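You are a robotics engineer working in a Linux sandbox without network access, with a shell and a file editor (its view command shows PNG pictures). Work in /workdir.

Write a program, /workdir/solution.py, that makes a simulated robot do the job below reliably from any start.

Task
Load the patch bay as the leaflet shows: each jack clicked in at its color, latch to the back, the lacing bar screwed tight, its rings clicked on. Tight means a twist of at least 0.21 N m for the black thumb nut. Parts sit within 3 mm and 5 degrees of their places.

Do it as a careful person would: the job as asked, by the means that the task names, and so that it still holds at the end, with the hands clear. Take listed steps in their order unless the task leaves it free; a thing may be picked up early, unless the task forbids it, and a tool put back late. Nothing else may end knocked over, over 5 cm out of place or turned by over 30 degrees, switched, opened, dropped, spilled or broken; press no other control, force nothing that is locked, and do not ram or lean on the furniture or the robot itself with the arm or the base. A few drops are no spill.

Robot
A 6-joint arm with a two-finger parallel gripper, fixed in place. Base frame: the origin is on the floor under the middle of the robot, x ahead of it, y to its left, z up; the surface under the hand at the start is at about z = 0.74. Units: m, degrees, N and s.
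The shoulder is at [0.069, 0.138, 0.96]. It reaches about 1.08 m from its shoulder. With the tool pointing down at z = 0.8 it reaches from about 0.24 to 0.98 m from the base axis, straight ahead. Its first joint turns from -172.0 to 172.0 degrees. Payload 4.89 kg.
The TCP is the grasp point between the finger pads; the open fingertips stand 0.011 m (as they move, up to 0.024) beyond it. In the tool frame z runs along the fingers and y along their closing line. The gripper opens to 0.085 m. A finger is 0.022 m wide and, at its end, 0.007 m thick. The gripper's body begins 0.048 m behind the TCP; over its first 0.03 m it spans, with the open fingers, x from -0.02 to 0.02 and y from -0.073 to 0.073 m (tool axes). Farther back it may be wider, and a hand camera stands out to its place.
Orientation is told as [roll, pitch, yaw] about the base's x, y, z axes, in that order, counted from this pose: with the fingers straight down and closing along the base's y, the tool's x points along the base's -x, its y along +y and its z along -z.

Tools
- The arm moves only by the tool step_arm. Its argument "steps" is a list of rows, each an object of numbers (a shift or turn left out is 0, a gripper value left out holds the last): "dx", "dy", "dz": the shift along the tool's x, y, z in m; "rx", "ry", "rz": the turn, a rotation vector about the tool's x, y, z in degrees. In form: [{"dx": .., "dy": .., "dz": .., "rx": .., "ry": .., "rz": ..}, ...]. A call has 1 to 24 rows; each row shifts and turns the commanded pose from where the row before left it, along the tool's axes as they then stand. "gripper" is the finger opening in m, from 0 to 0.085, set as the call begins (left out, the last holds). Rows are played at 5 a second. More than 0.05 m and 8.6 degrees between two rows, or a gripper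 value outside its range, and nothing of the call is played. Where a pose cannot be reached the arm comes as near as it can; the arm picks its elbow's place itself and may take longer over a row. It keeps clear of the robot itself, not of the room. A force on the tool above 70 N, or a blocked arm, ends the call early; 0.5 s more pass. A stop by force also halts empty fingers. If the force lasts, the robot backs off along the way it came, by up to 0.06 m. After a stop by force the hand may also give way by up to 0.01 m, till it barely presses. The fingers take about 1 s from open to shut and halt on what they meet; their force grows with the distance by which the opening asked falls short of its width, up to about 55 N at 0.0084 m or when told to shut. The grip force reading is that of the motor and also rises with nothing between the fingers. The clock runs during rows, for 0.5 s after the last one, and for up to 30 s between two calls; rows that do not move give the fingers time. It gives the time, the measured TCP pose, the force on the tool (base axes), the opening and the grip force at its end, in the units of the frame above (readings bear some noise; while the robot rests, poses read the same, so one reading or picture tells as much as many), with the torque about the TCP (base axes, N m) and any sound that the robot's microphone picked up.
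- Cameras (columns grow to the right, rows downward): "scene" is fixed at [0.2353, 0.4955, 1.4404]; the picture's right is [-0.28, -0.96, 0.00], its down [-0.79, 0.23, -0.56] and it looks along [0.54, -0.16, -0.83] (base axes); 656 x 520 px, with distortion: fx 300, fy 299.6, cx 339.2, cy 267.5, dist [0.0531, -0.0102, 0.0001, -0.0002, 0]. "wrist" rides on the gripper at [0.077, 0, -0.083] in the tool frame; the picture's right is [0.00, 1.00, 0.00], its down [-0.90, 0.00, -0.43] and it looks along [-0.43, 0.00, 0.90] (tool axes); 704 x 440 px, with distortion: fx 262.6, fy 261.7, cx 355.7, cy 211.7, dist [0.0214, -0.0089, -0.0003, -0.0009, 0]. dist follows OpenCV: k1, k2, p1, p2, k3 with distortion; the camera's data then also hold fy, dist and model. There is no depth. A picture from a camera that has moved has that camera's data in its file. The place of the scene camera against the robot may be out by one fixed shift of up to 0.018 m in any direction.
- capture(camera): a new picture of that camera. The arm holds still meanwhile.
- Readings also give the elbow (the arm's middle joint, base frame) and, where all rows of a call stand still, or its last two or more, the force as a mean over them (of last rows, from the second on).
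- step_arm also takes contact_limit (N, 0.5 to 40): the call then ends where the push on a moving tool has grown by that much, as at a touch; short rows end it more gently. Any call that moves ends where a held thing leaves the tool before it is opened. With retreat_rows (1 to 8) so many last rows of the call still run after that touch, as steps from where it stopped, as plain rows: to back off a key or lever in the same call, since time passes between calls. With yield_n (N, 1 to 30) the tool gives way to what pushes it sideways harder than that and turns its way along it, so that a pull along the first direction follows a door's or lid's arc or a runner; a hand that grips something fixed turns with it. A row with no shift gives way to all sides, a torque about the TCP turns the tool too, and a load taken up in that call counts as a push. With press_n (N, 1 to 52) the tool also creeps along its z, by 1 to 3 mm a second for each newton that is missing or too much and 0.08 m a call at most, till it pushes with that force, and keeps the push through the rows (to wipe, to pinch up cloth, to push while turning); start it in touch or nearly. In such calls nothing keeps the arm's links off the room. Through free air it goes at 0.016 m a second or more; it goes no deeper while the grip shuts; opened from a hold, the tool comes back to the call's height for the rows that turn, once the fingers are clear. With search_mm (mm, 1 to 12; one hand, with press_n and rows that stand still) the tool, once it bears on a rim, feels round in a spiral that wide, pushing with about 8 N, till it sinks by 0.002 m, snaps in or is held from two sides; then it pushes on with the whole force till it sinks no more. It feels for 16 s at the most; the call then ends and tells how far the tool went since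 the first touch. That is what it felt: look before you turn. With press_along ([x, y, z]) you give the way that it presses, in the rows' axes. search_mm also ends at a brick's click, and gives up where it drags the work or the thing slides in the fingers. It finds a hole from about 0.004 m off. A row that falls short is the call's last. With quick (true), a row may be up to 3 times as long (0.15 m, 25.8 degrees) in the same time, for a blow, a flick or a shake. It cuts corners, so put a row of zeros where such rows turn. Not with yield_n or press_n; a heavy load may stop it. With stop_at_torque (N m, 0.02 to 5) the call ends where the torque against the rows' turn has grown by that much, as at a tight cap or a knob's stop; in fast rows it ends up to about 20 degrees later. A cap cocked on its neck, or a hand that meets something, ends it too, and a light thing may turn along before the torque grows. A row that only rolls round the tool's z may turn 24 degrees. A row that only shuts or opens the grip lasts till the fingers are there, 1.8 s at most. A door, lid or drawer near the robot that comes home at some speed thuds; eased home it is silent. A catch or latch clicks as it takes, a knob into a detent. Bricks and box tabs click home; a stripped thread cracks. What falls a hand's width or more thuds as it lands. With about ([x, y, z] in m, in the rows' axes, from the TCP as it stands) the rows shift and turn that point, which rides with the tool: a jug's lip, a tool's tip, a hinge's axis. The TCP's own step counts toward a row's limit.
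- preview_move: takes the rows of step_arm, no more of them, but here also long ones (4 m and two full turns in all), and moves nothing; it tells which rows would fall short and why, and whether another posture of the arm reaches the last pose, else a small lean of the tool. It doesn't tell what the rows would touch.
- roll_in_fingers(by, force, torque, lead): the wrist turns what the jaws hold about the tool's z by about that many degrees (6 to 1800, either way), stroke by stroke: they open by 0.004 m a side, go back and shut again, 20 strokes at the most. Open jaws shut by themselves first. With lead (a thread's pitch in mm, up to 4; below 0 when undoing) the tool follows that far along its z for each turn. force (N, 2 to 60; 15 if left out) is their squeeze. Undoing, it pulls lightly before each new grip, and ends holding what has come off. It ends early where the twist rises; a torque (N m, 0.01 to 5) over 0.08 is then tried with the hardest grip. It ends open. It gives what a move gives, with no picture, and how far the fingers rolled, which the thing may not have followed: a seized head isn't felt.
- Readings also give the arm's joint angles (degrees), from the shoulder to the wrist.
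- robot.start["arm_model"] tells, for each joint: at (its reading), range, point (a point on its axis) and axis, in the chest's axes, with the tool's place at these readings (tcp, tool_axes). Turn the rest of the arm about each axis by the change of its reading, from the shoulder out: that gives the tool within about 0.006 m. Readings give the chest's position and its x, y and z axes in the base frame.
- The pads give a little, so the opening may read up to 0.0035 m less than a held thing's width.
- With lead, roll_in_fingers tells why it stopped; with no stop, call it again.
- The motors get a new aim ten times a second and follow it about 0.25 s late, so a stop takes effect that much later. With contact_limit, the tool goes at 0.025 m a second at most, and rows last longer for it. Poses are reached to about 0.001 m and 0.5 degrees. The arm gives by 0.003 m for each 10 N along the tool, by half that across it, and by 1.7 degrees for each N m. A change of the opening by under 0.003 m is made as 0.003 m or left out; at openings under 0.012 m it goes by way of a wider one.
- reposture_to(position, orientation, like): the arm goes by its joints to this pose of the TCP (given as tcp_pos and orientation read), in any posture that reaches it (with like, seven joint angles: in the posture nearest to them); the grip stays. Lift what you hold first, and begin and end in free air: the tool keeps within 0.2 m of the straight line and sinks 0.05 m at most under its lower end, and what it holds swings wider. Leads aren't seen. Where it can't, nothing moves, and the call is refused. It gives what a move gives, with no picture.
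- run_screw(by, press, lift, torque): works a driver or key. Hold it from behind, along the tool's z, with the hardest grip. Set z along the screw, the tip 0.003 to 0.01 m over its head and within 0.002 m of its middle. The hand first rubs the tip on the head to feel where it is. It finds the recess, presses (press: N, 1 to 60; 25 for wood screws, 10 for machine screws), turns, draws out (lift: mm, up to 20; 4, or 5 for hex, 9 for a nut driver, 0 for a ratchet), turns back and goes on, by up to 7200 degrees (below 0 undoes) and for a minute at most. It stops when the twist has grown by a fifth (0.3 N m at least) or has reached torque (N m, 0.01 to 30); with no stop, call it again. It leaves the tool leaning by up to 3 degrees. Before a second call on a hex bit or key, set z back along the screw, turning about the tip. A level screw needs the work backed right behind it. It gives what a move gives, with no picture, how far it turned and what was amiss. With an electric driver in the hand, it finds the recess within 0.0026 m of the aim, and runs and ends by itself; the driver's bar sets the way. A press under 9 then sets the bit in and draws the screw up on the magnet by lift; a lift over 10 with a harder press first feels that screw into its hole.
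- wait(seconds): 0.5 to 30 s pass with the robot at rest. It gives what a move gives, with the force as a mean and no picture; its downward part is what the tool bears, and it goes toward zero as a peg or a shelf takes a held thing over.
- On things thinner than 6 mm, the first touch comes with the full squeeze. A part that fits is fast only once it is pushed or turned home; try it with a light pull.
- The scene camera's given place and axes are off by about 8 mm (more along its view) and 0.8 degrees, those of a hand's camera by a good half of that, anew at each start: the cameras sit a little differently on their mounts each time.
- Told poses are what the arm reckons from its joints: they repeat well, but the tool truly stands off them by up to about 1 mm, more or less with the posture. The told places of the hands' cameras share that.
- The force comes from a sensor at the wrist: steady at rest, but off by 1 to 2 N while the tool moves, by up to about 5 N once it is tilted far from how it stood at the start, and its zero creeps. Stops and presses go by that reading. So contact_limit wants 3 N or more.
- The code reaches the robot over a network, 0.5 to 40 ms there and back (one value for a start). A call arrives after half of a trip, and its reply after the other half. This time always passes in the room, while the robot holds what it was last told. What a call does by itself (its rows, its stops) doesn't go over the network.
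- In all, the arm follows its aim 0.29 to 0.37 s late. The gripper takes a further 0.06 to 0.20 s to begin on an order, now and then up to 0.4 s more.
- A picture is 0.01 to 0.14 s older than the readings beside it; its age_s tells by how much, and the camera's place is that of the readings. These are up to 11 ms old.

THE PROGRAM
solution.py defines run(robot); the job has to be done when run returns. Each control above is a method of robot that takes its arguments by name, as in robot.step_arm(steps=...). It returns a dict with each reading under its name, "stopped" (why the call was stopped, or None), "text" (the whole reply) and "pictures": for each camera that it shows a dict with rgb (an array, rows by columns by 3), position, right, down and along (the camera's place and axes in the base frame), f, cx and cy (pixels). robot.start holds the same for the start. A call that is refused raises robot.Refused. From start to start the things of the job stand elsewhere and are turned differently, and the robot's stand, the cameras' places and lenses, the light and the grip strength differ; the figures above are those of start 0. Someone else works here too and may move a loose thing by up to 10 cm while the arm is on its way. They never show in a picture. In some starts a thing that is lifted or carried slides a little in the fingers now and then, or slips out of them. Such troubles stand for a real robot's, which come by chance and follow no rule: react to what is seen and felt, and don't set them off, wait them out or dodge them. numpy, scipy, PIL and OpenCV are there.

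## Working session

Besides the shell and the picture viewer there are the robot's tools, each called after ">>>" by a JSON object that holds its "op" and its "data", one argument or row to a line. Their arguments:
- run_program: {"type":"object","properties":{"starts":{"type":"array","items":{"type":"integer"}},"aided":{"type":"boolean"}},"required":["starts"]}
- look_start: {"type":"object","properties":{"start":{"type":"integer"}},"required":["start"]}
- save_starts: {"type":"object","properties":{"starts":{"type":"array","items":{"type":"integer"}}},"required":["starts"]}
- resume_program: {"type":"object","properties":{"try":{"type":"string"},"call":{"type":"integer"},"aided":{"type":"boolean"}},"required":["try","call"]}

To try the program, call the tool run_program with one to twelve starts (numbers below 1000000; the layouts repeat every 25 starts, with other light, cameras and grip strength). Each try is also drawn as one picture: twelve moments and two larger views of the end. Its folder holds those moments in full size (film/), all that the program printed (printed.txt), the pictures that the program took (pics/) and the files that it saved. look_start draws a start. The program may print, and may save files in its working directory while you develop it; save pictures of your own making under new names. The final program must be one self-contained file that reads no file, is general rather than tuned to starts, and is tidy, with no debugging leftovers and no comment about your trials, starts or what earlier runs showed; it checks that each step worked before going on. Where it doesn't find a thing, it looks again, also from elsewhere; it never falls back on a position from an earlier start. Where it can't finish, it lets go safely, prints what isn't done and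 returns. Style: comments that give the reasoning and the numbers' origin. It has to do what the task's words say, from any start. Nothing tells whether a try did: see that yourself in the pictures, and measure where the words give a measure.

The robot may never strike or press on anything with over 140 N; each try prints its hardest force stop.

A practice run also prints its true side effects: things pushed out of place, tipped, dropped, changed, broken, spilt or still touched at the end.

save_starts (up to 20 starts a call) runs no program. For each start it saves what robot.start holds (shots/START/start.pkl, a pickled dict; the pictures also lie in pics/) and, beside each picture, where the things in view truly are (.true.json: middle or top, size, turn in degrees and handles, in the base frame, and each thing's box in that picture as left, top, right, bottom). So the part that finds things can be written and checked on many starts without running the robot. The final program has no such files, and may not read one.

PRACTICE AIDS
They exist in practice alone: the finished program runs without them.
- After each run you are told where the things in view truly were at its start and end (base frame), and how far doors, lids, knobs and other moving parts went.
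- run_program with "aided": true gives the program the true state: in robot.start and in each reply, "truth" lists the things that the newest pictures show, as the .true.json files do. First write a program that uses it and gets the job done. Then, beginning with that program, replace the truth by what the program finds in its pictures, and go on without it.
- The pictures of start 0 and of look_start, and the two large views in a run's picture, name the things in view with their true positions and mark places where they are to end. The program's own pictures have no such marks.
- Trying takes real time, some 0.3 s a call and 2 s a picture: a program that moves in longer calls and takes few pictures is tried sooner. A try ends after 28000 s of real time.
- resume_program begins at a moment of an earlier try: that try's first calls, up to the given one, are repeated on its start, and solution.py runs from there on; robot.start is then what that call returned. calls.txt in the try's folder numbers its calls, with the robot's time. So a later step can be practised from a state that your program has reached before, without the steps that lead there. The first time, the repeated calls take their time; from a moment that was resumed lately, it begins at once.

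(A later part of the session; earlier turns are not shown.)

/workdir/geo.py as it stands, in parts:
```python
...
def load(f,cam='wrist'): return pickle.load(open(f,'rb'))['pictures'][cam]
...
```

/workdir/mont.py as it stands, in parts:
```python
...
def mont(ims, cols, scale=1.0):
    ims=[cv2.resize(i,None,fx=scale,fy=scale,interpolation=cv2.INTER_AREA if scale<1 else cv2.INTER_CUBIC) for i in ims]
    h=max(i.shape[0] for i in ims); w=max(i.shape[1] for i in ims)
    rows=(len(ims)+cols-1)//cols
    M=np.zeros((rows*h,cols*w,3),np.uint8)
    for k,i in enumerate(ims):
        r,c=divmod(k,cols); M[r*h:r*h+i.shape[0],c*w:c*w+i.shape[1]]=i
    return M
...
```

```bash
cd /workdir && ls -la && cat dev.py && cat geo.py && cat cal0.py
```

```text
total 80
drwxr-xr-x  8 agent agent 4096 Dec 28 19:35 .
drwxr-xr-x 22 root  root  4096 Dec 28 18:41 ..
drwxr-xr-x  2 agent agent 4096 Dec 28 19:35 __pycache__
-rw-r--r--  1 agent agent 2004 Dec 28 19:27 ba.py
-rw-r--r--  1 agent agent 1774 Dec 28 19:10 base0.py
-rw-r--r--  1 agent agent 1128 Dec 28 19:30 cal0.npy
-rw-r--r--  1 agent agent 2439 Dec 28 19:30 cal0.py
-rw-r--r--  1 agent agent  439 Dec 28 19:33 crop.py
-rw-r--r--  1 agent agent 4048 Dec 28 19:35 dev.py
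-rw-r--r--  1 agent agent 1612 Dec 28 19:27 geo.py
-rw-r--r--  1 agent agent  176 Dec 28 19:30 he0.npy
-rw-r--r--  1 agent agent  804 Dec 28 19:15 kin0.py
-rw-r--r--  1 agent agent 1244 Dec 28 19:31 meas.py
-rw-r--r--  1 agent agent  699 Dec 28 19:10 mont.py
drwxr-xr-x  2 agent agent 4096 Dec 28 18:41 pics
drwxr-xr-x 16 agent agent 4096 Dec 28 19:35 runs
drwxr-xr-x 22 agent agent 4096 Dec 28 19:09 shots
-rw-r--r--  1 agent agent 1120 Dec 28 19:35 solution.py
drwxr-xr-x  3 agent agent 4096 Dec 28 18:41 start0
drwxr-xr-x  2 agent agent 4096 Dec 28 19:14 v
import numpy as np, cv2, math, pickle, os
from scipy.spatial.transform import Rotation as Rot
R0=np.diag([-1.,1.,-1.])
def rotm(v): return cv2.Rodrigues(np.asarray(v,float))[0]
def rotv(R): return Rot.from_matrix(R).as_rotvec()
def R_of(o): return Rot.from_euler('xyz',o,degrees=True).as_matrix()@R0
def tool(yaw,pitch=0): return R_of([0,pitch,yaw])
def hdg(a): return np.array([math.cos(math.radians(a)),math.sin(math.radians(a)),0.])
CAM_P=np.array([0.077,0,-0.083]); CAM_A=np.array([-0.4307,0,0.9025])
class Kin:
    def __init__(s,start):
        m=start['arm_model']; k=[0,1,3,4,5,6]; s.k=k
        c=np.array(start['chest position'])
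        s.q0=np.radians(np.array(m['at'])[k]); s.lim=np.radians(np.array(m['range'])[k])
        s.pt=np.array(m['point'])[k]+c; s.ax=np.array(m['axis'])[k]; s.ax/=np.linalg.norm(s.ax,axis=1,keepdims=True)
        s.p0=np.array(m['tcp'])+c; s.R0=np.array(m['tool_axes']).T
    def fk(s,q):
        R=np.eye(3);t=np.zeros(3);P=[];W=[]
        for i in range(6):
            P.append(R@s.pt[i]+t);W.append(R@s.ax[i])
            Ri=rotm(s.ax[i]*(q[i]-s.q0[i])); t=t+R@(s.pt[i]-Ri@s.pt[i]); R=R@Ri
        return R@s.p0+t,R@s.R0,np.array(P),np.array(W)
class A:
    def __init__(s,robot):
        s.r=robot; s.last=robot.start; s.p=np.array(s.last['tcp_pos']); o=s.last['orientation']
        s.R=R_of(o); s.yaw=o[2]; s.pitch=o[1]
    def pose(s): return np.array(s.last['tcp_pos']),R_of(s.last['orientation'])
    def rep(s,tag=''):
        r=s.last; p,R=s.pose()
        snd=[l for l in r['text'].split('\n') if 'sound' in l or 'heard' in l]
        print(tag,r['time'],r['tcp_pos'],'e',np.round((p-s.p)*1000,1),r['orientation'],'F',r['force'],'T',r['torque'],'w',r['width'],r['grasp_force'],(r['stopped'] or '')[:70],snd or '')
    def go(s,p,yaw=None,pitch=None,lin=0.045,ang=8,hold=0,tag=None,**k):
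        p=np.array(p,float); yaw=s.yaw if yaw is None else yaw; pitch=s.pitch if pitch is None else pitch
        n=max(1,math.ceil(np.linalg.norm(p-s.p)/lin-1e-6),math.ceil(math.hypot(yaw-s.yaw,pitch-s.pitch)/ang))
        rows=[];pp,R=s.p,s.R
        for i in range(1,n+1):
            pn=s.p+(p-s.p)*i/n; Rn=tool(s.yaw+(yaw-s.yaw)*i/n,s.pitch+(pitch-s.pitch)*i/n)
            d=R.T@(pn-pp); r=np.degrees(rotv(R.T@Rn))
            rows.append(dict(zip(('dx','dy','dz','rx','ry','rz'),map(float,[*d,*r])))); pp,R=pn,Rn
        rows+=[{}]*hold
        p0=s.p
        s.p,s.R,s.yaw,s.pitch=p,R,yaw,pitch
        while rows:
            s.last=s.r.step_arm(steps=rows[:24],**k); rows=rows[24:]
            if s.last['stopped']:
                d=(p-p0)/max(np.linalg.norm(p-p0),1e-9); s.p=p0+d*((s.pose()[0]-p0)@d); break
        if not s.last['stopped'] and not k.get('press_n') and np.linalg.norm(s.last['force'])<5:
            pm,Rm=s.pose(); e=rotv(Rm@s.R.T)
            s.R=rotm(e*(1 if np.linalg.norm(e)>0.01 else 0.25))@s.R
            if np.linalg.norm(pm-s.p)>0.003: s.rep('off')
            s.p=s.p+(pm-s.p)*(1 if np.linalg.norm(pm-s.p)>0.0013 else 0.25)
        if tag is not None: s.rep(tag)
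        return s.last
    def by(s,d,**k): return s.go(s.p+np.array(d,float),**k)
    def grip(s,w,n=1,tag=None):
        s.last=s.r.step_arm(steps=[{}]*n,gripper=w)
        if tag: s.rep(tag)
    def snap(s,name,cam='wrist'):
        r=s.r.capture(camera=cam); p=r['pictures'][cam]
        cv2.imwrite(name+'.png',p['rgb'][...,::-1]); pickle.dump({**r,'prev':s.last},open(name+'.pkl','wb'))
        return p
    def view(s,name,t,dist,yaw,pitch,off=12):
        # target appears off degrees above the optical axis
        R=tool(yaw,pitch); a=math.radians(25.5-off)
        p=np.array(t)-dist*(R@[-math.sin(a),0,math.cos(a)])-R@CAM_P
        s.go(p,yaw,pitch,hold=1); s.snap(name)
O=np.array([0.6116,0.4003,0.74]); PA=-89.93; EU=hdg(PA); EV=hdg(PA+90); EZ=np.array([0,0,1.])
def W(u,v,z): return O+(u*EU+v*EV+z*EZ)/1000
def tr(a,name,near):
    t=[x for x in a.last.get('truth',[]) if name in x['name']]
    if t: print('   truth',min(t,key=lambda x:np.linalg.norm(np.array(x['centre'])[:2]-near[:2])))
import numpy as np, cv2, pickle
def load(f,cam='wrist'): return pickle.load(open(f,'rb'))['pictures'][cam]
def K(p): return np.array([[p['f'],0,p['cx']],[0,p['fy'],p['cy']],[0,0,1.]])
def Rc(p): return np.array([p['right'],p['down'],p['along']]).T
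def ray(p,uv):
    n=cv2.undistortPoints(np.array(uv,float).reshape(-1,1,2),K(p),np.array(p['dist'],float)).reshape(-1,2)
    d=np.c_[n,np.ones(len(n))]@Rc(p).T
    return d/np.linalg.norm(d,axis=1,keepdims=True)
def onz(p,uv,z):
    d=ray(p,uv); return p['position']+d*((z-p['position'][2])/d[:,2:3])
def proj(p,X):
    c=(np.array(X,float).reshape(-1,3)-p['position'])@Rc(p)
    return cv2.projectPoints(c,np.zeros(3),np.zeros(3),K(p),np.array(p['dist'],float))[0].reshape(-1,2)
def tri(obs):
    A=np.zeros((3,3));b=np.zeros(3)
    for p,uv in obs:
        d=ray(p,uv)[0]; M=np.eye(3)-np.outer(d,d); A+=M; b+=M@p['position']
    return np.linalg.solve(A,b)
def loadc(f,he=None):
    p=dict(load(f)); he=np.load('/workdir/he0.npy') if he is None else he
    R=Rc(p); p['position']=p['position']+R@he[3:]; R=R@cv2.Rodrigues(he[:3])[0]
    p['right'],p['down'],p['along']=R.T
    return p
def ortho(p,o,ex,ey,nx,ny,s):
    u,v=np.meshgrid((np.arange(nx)-nx/2)*s,(np.arange(ny)-ny/2)*s)
    X=np.array(o)+u[...,None]*np.array(ex)+v[...,None]*np.array(ey)
    c=(X-p['position'])@Rc(p); x=c[...,0]/c[...,2]; y=c[...,1]/c[...,2]; r=x*x+y*y; k=p['dist']
    g=1+k[0]*r+k[1]*r*r
    U=(x*g+2*k[2]*x*y+k[3]*(r+2*x*x))*p['f']+p['cx'];V=(y*g+k[2]*(r+2*y*y)+2*k[3]*x*y)*p['fy']+p['cy']
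    return cv2.remap(p['rgb'][...,::-1],U.astype('f4'),V.astype('f4'),cv2.INTER_CUBIC)
from geo import *
import sys
from scipy.optimize import least_squares
P=[load(f'runs/006_start0/P{k}.pkl') for k in range(19)]
def cor(p,he):
    p=dict(p); R=Rc(p); p['position']=p['position']+R@he[3:6]; R=R@cv2.Rodrigues(he[:3])[0]
    p['right'],p['down'],p['along']=R.T; return p
def frame(x):
    c,s=np.cos(x[3]),np.sin(x[3]); return x[:3],np.array([c,s,0]),np.array([-s,c,0])
x=np.r_[0.6118,0.4005,0.752,-np.pi/2,0,0,0,-0.0025,0.004,-0.003]
x[4:]=np.load('he0.npy')
res=0.0003
def strip(p,x):
    o,eu,ev=frame(x); return ortho(cor(p,x[4:10]),o,eu,-ev,1100,140,res).astype('f4')
ref=strip(P[0],x)
for it in range(4):
    obs=[]
    for i,p in enumerate(P):
        S=strip(p,x); o,eu,ev=frame(x)
        for k in range(12):
            u=(k-5.5)*0.024; c=int(round(550+u/res)); u=(c-550)*res
            T=ref[70-32:70+33,c-44:c+45]; W=S[70-52:70+53,c-64:c+65]
            m=cv2.matchTemplate(W,T,cv2.TM_CCOEFF_NORMED); _,mx,_,(a,b)=cv2.minMaxLoc(m)
            if mx<0.85 or not(0<a<40 and 0<b<40): continue
            da=(m[b,a-1]-m[b,a+1])/(2*(m[b,a-1]-2*mx+m[b,a+1])); db=(m[b-1,a]-m[b+1,a])/(2*(m[b-1,a]-2*mx+m[b+1,a]))
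            X=o+eu*(u+(a+da-20)*res)-ev*(b+db-20)*res
            uv=proj(cor(p,x[4:10]),X)[0]
            if 8<uv[0]<696 and 8<uv[1]<430: obs.append((i,u,*uv))
    obs=np.array(obs)
    def f(y,w=0.3):
        o,eu,ev=frame(y); r=[]
        for i,p in enumerate(P):
            m=obs[obs[:,0]==i]
            if len(m):
                d=y[11+6*i:17+6*i] if len(y)>11 else np.zeros(6)
                r.append((proj(cor(p,y[4:10]+d),o+m[:,1:2]*eu*y[10])-m[:,2:]).ravel())
        if len(y)>11: r.append((y[11:].reshape(-1,6)*np.r_[[0.2/np.radians(0.03)]*3,[0.2/0.0003]*3]).ravel())
        return np.concatenate(r)
    s=least_squares(f,np.r_[x[:10],1],loss='soft_l1',f_scale=0.5,x_scale=1e-3); x=s.x[:10]
    print(len(obs),np.round(x[:3],4),np.degrees(x[3:7]).round(3),(x[7:]*1000).round(2),s.x[10],'rms',np.sqrt(np.mean(s.fun**2)))
    ref=np.median([strip(P[k],x) for k in (0,1,2,3,4,6,7,12,13)],axis=0).astype('f4')
s=least_squares(f,np.r_[s.x,np.zeros(6*len(P))],x_scale=1e-3); y=s.x
print(np.round(y[:3],4),np.degrees(y[3:7]).round(3),(y[7:10]*1000).round(2),y[10],'rms',np.sqrt(np.mean(s.fun[:2*len(obs)]**2)))
d=y[11:].reshape(-1,6); print(np.degrees(d[:,:3]).std(0),d[:,3:].std(0)*1000)
np.save('he0.npy',y[4:10]); np.save('cal0.npy',y)
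cv2.imwrite('v/a.png',cv2.resize(ref,None,fx=1.7,fy=1.7))
```

```bash
cd /workdir && cat meas.py crop.py mont.py; cat solution.py; ls runs; ls shots/0 shots/0/pics; cat shots/0/pics/*wrist*.true.json | head -c 5000
```

```text
from geo import *
from mont import mont
y=np.load('/workdir/cal0.npy'); 
O=np.array([0.6116,0.4003,0.74]); a=np.radians(-89.93); EU=np.array([np.cos(a),np.sin(a),0]); EV=np.array([-np.sin(a),np.cos(a),0]); EZ=np.array([0,0,1.])
def W(u,v,z): return O+(u*EU+v*EV+z*EZ)/1000
def L(X): return np.round(np.array([EU,EV,EZ])@(np.array(X)-O)*1000,2)
def grid(p,o,ex,ey,w,h,s,lab=(0,0),step=5,gain=1):
    im=ortho(p,o,ex,-np.array(ey),int(w/s),int(h/s),s/1000); im=np.clip(255*(im/255.)**(1/gain),0,255).astype('u1')
    H,Wd=im.shape[:2]
    for t in np.arange(np.ceil((lab[0]-w/2)/step)*step,lab[0]+w/2,step):
        x=int(round(Wd/2+(t-lab[0])/s)); cv2.line(im,(x,0),(x,8),(0,255,255)); cv2.line(im,(x,H-8),(x,H),(0,255,255)); cv2.putText(im,'%d'%t,(x-8,20),0,0.35,(0,255,255))
    for t in np.arange(np.ceil((lab[1]-h/2)/step)*step,lab[1]+h/2,step):
        yv=int(round(H/2-(t-lab[1])/s)); cv2.line(im,(0,yv),(8,yv),(0,255,255)); cv2.putText(im,'%d'%t,(10,yv+4),0,0.35,(0,255,255))
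        for t2 in np.arange(np.ceil((lab[0]-w/2)/step)*step,lab[0]+w/2,step):
            x=int(round(Wd/2+(t2-lab[0])/s)); im[max(yv-1,0):yv+1,max(x-1,0):x+1]=(0,255,255)
    return im
def hd(a): return np.array([np.cos(np.radians(a)),np.sin(np.radians(a)),0])
import cv2,sys
from mont import mont
d=sys.argv[1]; box=list(map(int,sys.argv[2].split(','))); sc=float(sys.argv[3]); cols=int(sys.argv[4])
ims=[]
for n in sys.argv[5:]:
    i=cv2.imread(f'{d}/{n}.png')[box[1]:box[3],box[0]:box[2]]
    i=cv2.resize(cv2.rotate(i,cv2.ROTATE_180),None,fx=sc,fy=sc,interpolation=cv2.INTER_CUBIC); cv2.putText(i,n[-20:],(3,14),0,0.5,(0,255,255),1); ims.append(i)
cv2.imwrite('/workdir/v/a.png',mont(ims,cols))
import cv2, numpy as np, sys
def mont(ims, cols, scale=1.0):
    ims=[cv2.resize(i,None,fx=scale,fy=scale,interpolation=cv2.INTER_AREA if scale<1 else cv2.INTER_CUBIC) for i in ims]
    h=max(i.shape[0] for i in ims); w=max(i.shape[1] for i in ims)
    rows=(len(ims)+cols-1)//cols
    M=np.zeros((rows*h,cols*w,3),np.uint8)
    for k,i in enumerate(ims):
        r,c=divmod(k,cols); M[r*h:r*h+i.shape[0],c*w:c*w+i.shape[1]]=i
    return M
if __name__=='__main__':
    out=sys.argv[1]; cols=int(sys.argv[2]); sc=float(sys.argv[3])
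    ims=[]
    for f in sys.argv[4:]:
        i=cv2.imread(f); cv2.putText(i,f[-32:],(3,14),0,0.45,(0,255,255),1); ims.append(i)
    cv2.imwrite(out,mont(ims,cols,sc))
import sys; sys.path.insert(0,'/workdir')
from dev import *
def run(robot):
    a=A(robot); a.yaw=90; a.pitch=0
    def L(): return np.round(np.array([EU,EV,EZ])@(a.pose()[0]-O)*1000,1)
    for u,v in [(12.7,33.8),(13.2,33.8),(13.7,33.8),(14.2,33.8),(14.7,33.8),(13.5,33),(13.5,33.4),(13.5,34.3),(13.5,34.8),(13.5,35.3)]:
        a.go(W(u,v,40+34.5+3),90,0,hold=1)
        a.go(W(u,v,40+34.5+1),hold=1); l0=L()
        a.by([0,0,-0.006],lin=0.001,contact_limit=5,hold=1); print(u,v,l0,L(),a.last['force'])
        a.by([0,0,0.008])
    a.go(W(12,35,40+34.5+2),90,0,hold=1)
    a.by([0,0,-0.006],lin=0.001,contact_limit=3,tag='touch')
    a.last=robot.step_arm(steps=[{}]*3,press_n=25,search_mm=3); print(a.last['text']); print(L()); print(a.last.keys())
    a.snap('a0'); tr(a,'green',a.p)
    a.last=robot.step_arm(steps=[{}]*5,press_n=45); a.rep('press45'); print(L())
    a.last=robot.step_arm(steps=[{}]*2); a.rep('still')
    a.p,a.R=a.pose()
    a.by([0,0,0.001],hold=1,tag='pull'); a.by([0,0,0.002],hold=1,tag='pull')
    a.grip(0.03,tag='open'); a.by([0,0,0.04],hold=1,tag='up'); a.snap('a1'); tr(a,'green',a.p)
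002_start1
003_start0
004_start0
005_start0
006_start0
007_start1
007_start11
007_start2
007_start5
007_start6
007_start8
008_start0
009_start0
010_start0
shots/0:
pics
start.pkl

shots/0/pics:
000_scene.json
000_scene.png
000_scene.true.json
000_wrist.json
000_wrist.png
000_wrist.true.json
{"time_s": 0.0, "things": [{"name": "lacing bar", "centre": [0.747, 0.482, 0.748], "size": [0.356, 0.015, 0.016], "yaw": -83.0, "tilt": 0, "foot_top_z": [0.74, 0.756], "box": [463, 200, 666, 231]}, {"name": "bar spacer", "centre": [0.465, 0.464, 0.761], "size": [0.015, 0.015, 0.042], "yaw": -88.0, "tilt": 0, "foot_top_z": [0.74, 0.782], "box": [607, 24, 648, 43]}, {"name": "bar spacer", "centre": [0.68, -0.062, 0.761], "size": [0.015, 0.015, 0.042], "yaw": -142.0, "tilt": 0, "foot_top_z": [0.74, 0.782], "box": [252, 180, 269, 197]}, {"name": "blue network jack", "centre": [0.474, 0.229, 0.748], "size": [0.017, 0.023, 0.033], "yaw": -103.0, "tilt": 90, "foot_top_z": [0.74, 0.757], "box": [434, 31, 464, 54]}, {"name": "blue network jack", "centre": [0.546, 0.727, 0.748], "size": [0.017, 0.023, 0.033], "yaw": 66.0, "tilt": 90, "foot_top_z": [0.74, 0.757]}, {"name": "yellow network jack", "centre": [0.452, 0.622, 0.748], "size": [0.017, 0.023, 0.033], "yaw": 46.0, "tilt": 90, "foot_top_z": [0.74, 0.757], "box": [712, 15, 725, 42]}, {"name": "blue network jack", "centre": [0.544, 0.449, 0.748], "size": [0.017, 0.023, 0.033], "yaw": 119.0, "tilt": 90, "foot_top_z": [0.74, 0.757], "box": [570, 86, 602, 110]}, {"name": "cream coax coupler", "centre": [0.465, 0.41, 0.748], "size": [0.017, 0.023, 0.037], "yaw": -43.0, "tilt": 90, "foot_top_z": [0.74, 0.757], "box": [560, 21, 594, 50]}, {"name": "red network jack", "centre": [0.421, 0.205, 0.748], "size": [0.017, 0.023, 0.033], "yaw": -114.0, "tilt":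 90, "foot_top_z": [0.74, 0.757], "box": [420, -22, 452, 11]}, {"name": "green network jack", "centre": [0.523, 0.337, 0.748], "size": [0.017, 0.023, 0.033], "yaw": -105.0, "tilt": 90, "foot_top_z": [0.74, 0.757], "box": [501, 72, 532, 92]}, {"name": "blue network jack", "centre": [0.38, 0.665, 0.748], "size": [0.017, 0.023, 0.033], "yaw": -179.0, "tilt": 90, "foot_top_z": [0.74, 0.757]}, {"name": "yellow network jack", "centre": [0.55, 0.562, 0.748], "size": [0.017, 0.023, 0.033], "yaw": -134.0, "tilt": 90, "foot_top_z": [0.74, 0.757], "box": [645, 88, 674, 113]}, {"name": "cream coax coupler", "centre": [0.468, 0.685, 0.748], "size": [0.017, 0.023, 0.037], "yaw": 59.0, "tilt": 90, "foot_top_z": [0.74, 0.757]}, {"name": "red network jack", "centre": [0.456, 0.123, 0.748], "size": [0.017, 0.023, 0.033], "yaw": 114.0, "tilt": 90, "foot_top_z": [0.74, 0.757], "box": [358, 17, 385, 44]}, {"name": "green network jack", "centre": [0.53, 0.194, 0.748], "size": [0.017, 0.023, 0.033], "yaw": -106.0, "tilt": 90, "foot_top_z": [0.74, 0.757], "box": [405, 78, 433, 99]}, {"name": "black thumb nut", "centre": [0.655, 0.72, 0.749], "size": [0.028, 0.028, 0.018], "yaw": -120.0, "tilt": 0, "foot_top_z": [0.74, 0.757], "box": [707, 158, 727, 175]}]}
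```

View /workdir/start0/pics/000_scene.png

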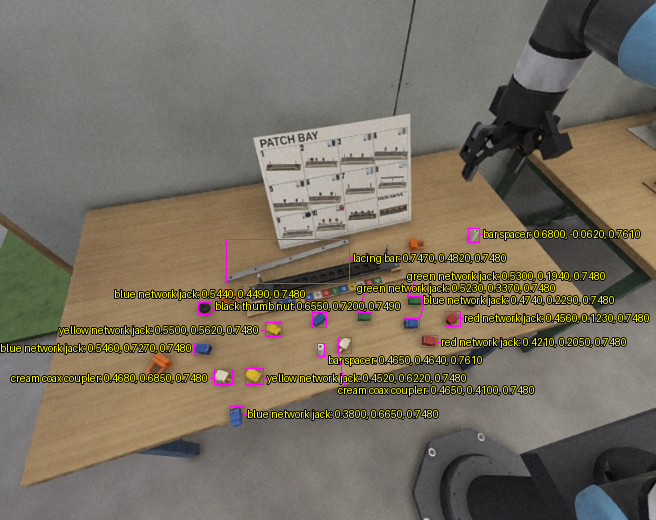

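```bash
cd /workdir && ls runs/007_start1 runs/004_start0 runs/006_start0 runs/008_start0; python3 mont.py v/a.png 2 1.0 runs/007_start2/V-10.png runs/007_start2/V20.png runs/007_start2/V50.png runs/007_start2/V80.png; python3 -c "
import pickle
s=pickle.load(open('shots/0/start.pkl','rb'))
print(s.keys()); print(s['arm_model']); print(s['text'])
"
```

```text
runs/004_start0:
B0.pkl
B0.png
C0.pkl
C0.png
C1.pkl
C1.png
C2.pkl
C2.png
J0.pkl
J0.png
J1.pkl
J1.png
J2.pkl
J2.png
L0_140.pkl
L0_140.png
L0_245.pkl
L0_245.png
L0_350.pkl
L0_350.png
L0_455.pkl
L0_455.png
L1_140.pkl
L1_140.png
L1_245.pkl
L1_245.png
L1_350.pkl
L1_350.png
L1_455.pkl
L1_455.png
L2_140.pkl
L2_140.png
L2_245.pkl
L2_245.png
L2_350.pkl
L2_350.png
L2_455.pkl
L2_455.png
N0.pkl
N0.png
P0.pkl
P0.png
P1.pkl
P1.png
P2.pkl
P2.png
R0.pkl
R0.png
R1.pkl
R1.png
R2.pkl
R2.png
calls.txt
film
film.png
pics
printed.txt
solution.py

runs/006_start0:
C0.pkl
C0.png
C1.pkl
C1.png
C2.pkl
C2.png
C3.pkl
C3.png
C4.pkl
C4.png
C5.pkl
C5.png
C6.pkl
C6.png
C7.pkl
C7.png
J0.pkl
J0.png
J1.pkl
J1.png
J2.pkl
J2.png
J3.pkl
J3.png
J4.pkl
J4.png
J5.pkl
J5.png
J6.pkl
J6.png
J7.pkl
J7.png
N0.pkl
N0.png
N1.pkl
N1.png
N2.pkl
N2.png
P0.pkl
P0.png
P1.pkl
P1.png
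P10.pkl
P10.png
P11.pkl
P11.png
P12.pkl
P12.png
P13.pkl
P13.png
P14.pkl
P14.png
P15.pkl
P15.png
P16.pkl
P16.png
P17.pkl
P17.png
P18.pkl
P18.png
P2.pkl
P2.png
P3.pkl
P3.png
P4.pkl
P4.png
P5.pkl
P5.png
P6.pkl
P6.png
P7.pkl
P7.png
P8.pkl
P8.png
P9.pkl
P9.png
R0.pkl
R0.png
R1.pkl
R1.png
R2.pkl
R2.png
R3.pkl
R3.png
R4.pkl
R4.png
R5.pkl
R5.png
S0.pkl
S0.png
S1.pkl
S1.png
S2.pkl
S2.png
calls.txt
film
film.png
pics
printed.txt
solution.py

runs/007_start1:
V-10.pkl
V-10.png
V20.pkl
V20.png
V50.pkl
V50.png
V80.pkl
V80.png
calls.txt
film
film.png
pics
printed.txt
solution.py

runs/008_start0:
a0.pkl
a0.png
a1.pkl
a1.png
a10.pkl
a10.png
a11.pkl
a11.png
a2.pkl
a2.png
a3.pkl
a3.png
a4.pkl
a4.png
a5.pkl
a5.png
a6.pkl
a6.png
a7.pkl
a7.png
a8.pkl
a8.png
a9.pkl
a9.png
calls.txt
film
film.png
pics
printed.txt
solution.py
dict_keys(['stopped', 'text', 'time', 'tcp_pos', 'orientation', 'force', 'torque', 'width', 'grasp_force', 'joint angles', 'elbow', 'chest position', 'chest axes', 'pictures', 'arm_model'])
{'at': [-3.63, 5.36, 0.0, 91.55, 96.89, 89.96, -3.61], 'range': [[-170.0, 170.0], [-95.0, 112.0], [0.0, 0.0], [2.0, 164.0], [-66.0, 273.0], [-170.0, 170.0], [-175.0, 175.0]], 'point': [[0.06, 0.0, 0.0], [0.0687, 0.1377, 0.0], [0.0687, 0.1377, 0.0], [0.1001, 0.0045, 0.4231], [0.4885, -0.0202, 0.3759], [0.4965, 0.1066, 0.3759], [0.5963, 0.1003, 0.2759]], 'axis': [[0.0, 0.0, 1.0], [0.0633, 0.998, 0.0], [0.0, 0.0, 0.0], [0.0633, 0.998, 0.0], [-0.0633, -0.998, 0.0], [-0.998, 0.0633, 0.0006], [-0.0005, 0.0008, -1.0]], 'slides': [False, False, False, False, False, False, False], 'tcp': [0.5962, 0.1004, 0.1338], 'tool_axes': [[-1.0, 0.0003, 0.0005], [0.0003, 1.0, 0.0008], [-0.0005, 0.0008, -1.0]]}
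time: 0.0
tcp_pos: [0.5963, 0.1001, 1.0937]
orientation: [0.0, 0.0, 0.0]
force: [0.0, 0.0, 0.0]
torque: [0.0, 0.0, 0.0]
width: 0.085
grasp_force: 0.0
joint angles: [-3.6, 5.4, 0.0, 91.6, 96.9, 90.0, -3.6]
elbow: [0.0999, 0.0038, 1.3831]
chest position: [0.0, -0.0002, 0.96]
chest axes: [[1.0, -0.0004, 0.0], [0.0004, 1.0, 0.0], [0.0, 0.0, 1.0]]
```

View /workdir/v/a.png

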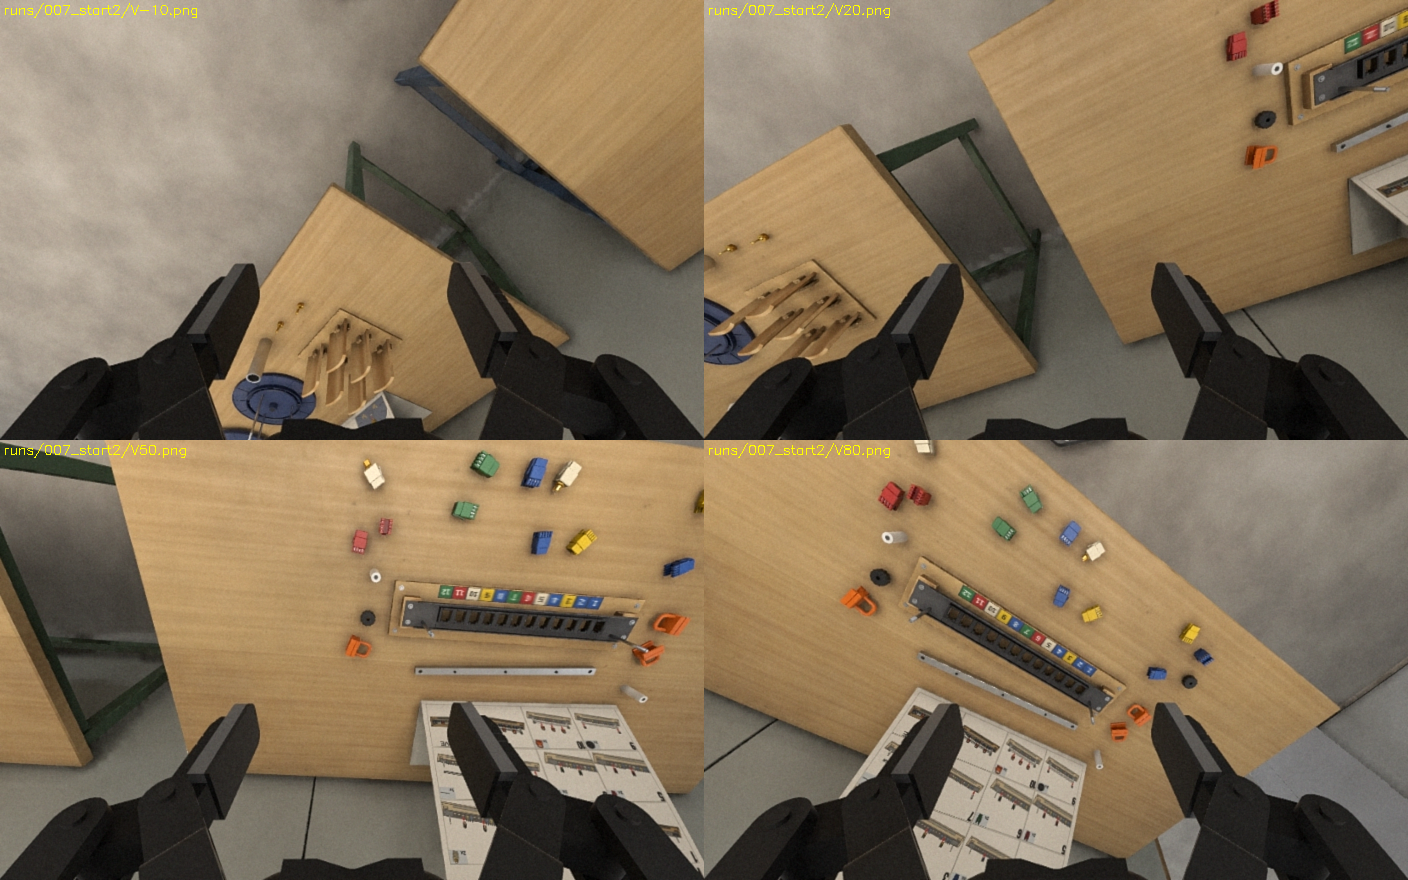

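```bash
cd /workdir && python3 crop.py runs/006_start0 230,40,480,260 1.5 5 J0 J1 J2 J3 J5 C0 C1 C2 C3 C5 R0 R1 R2 R3 R4 R5 N0 N1 S0 S1
```

```text
(no output)
```

View /workdir/v/a.png

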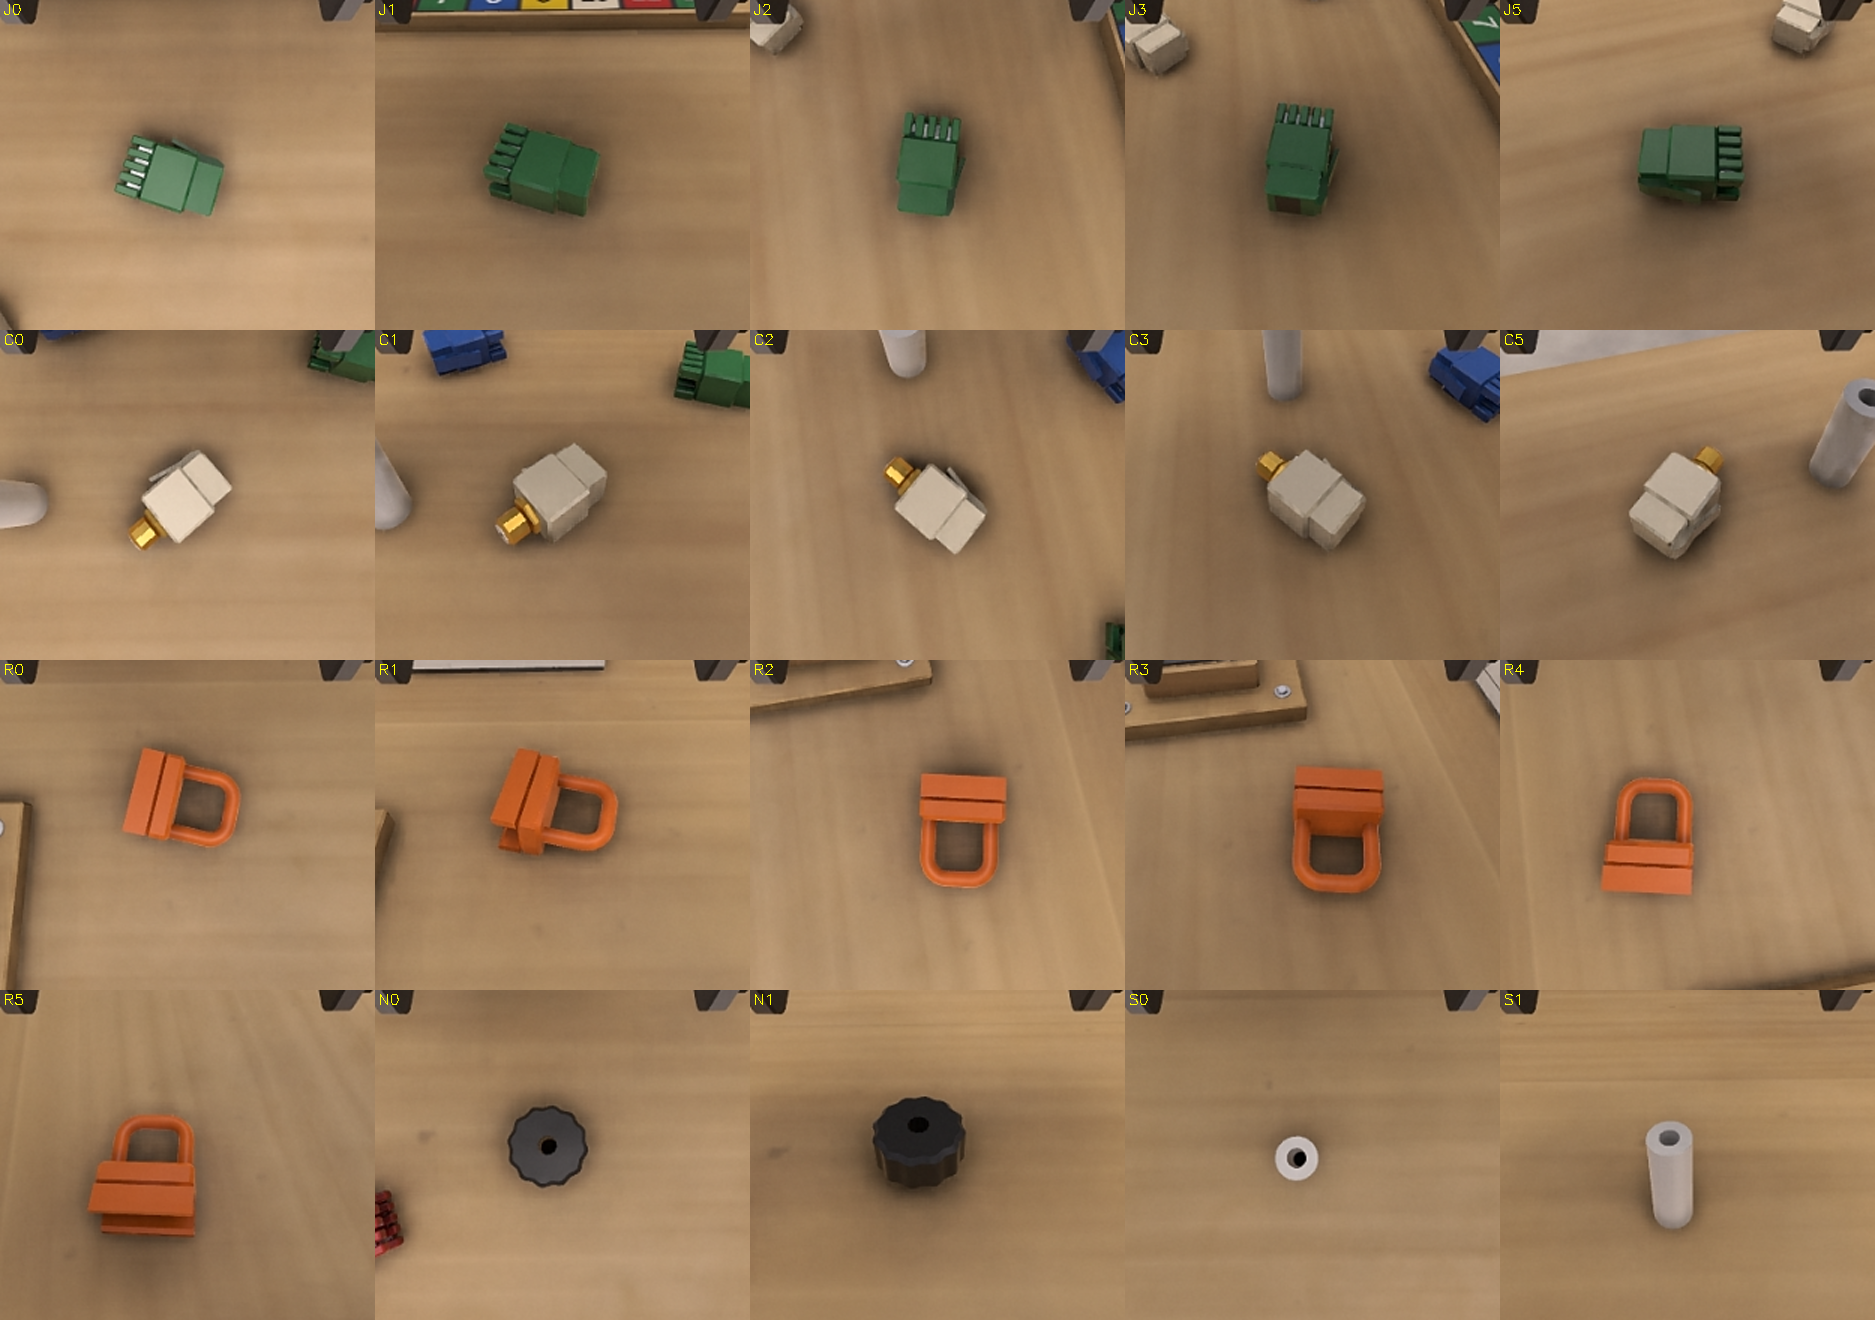

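```bash
cd /workdir && python3 - <<'E'
import cv2
from mont import mont
d='runs/004_start0/'
ims=[cv2.rotate(cv2.imread(d+n+'.png'),cv2.ROTATE_180) for n in ['L0_350','L0_455','L1_350','L1_455','L2_350','L2_455']]
ims=[cv2.resize(i[150:440,130:570],None,fx=1.4,fy=1.4,interpolation=cv2.INTER_CUBIC) for i in ims]
cv2.imwrite('v/a.png',mont(ims,3))
d='runs/006_start0/'
ims=[cv2.rotate(cv2.imread(d+n+'.png'),cv2.ROTATE_180) for n in ['P0','P3','P8','P14']]
cv2.imwrite('v/b.png',mont(ims,2,1.3))
E
```

```text
(no output)
```

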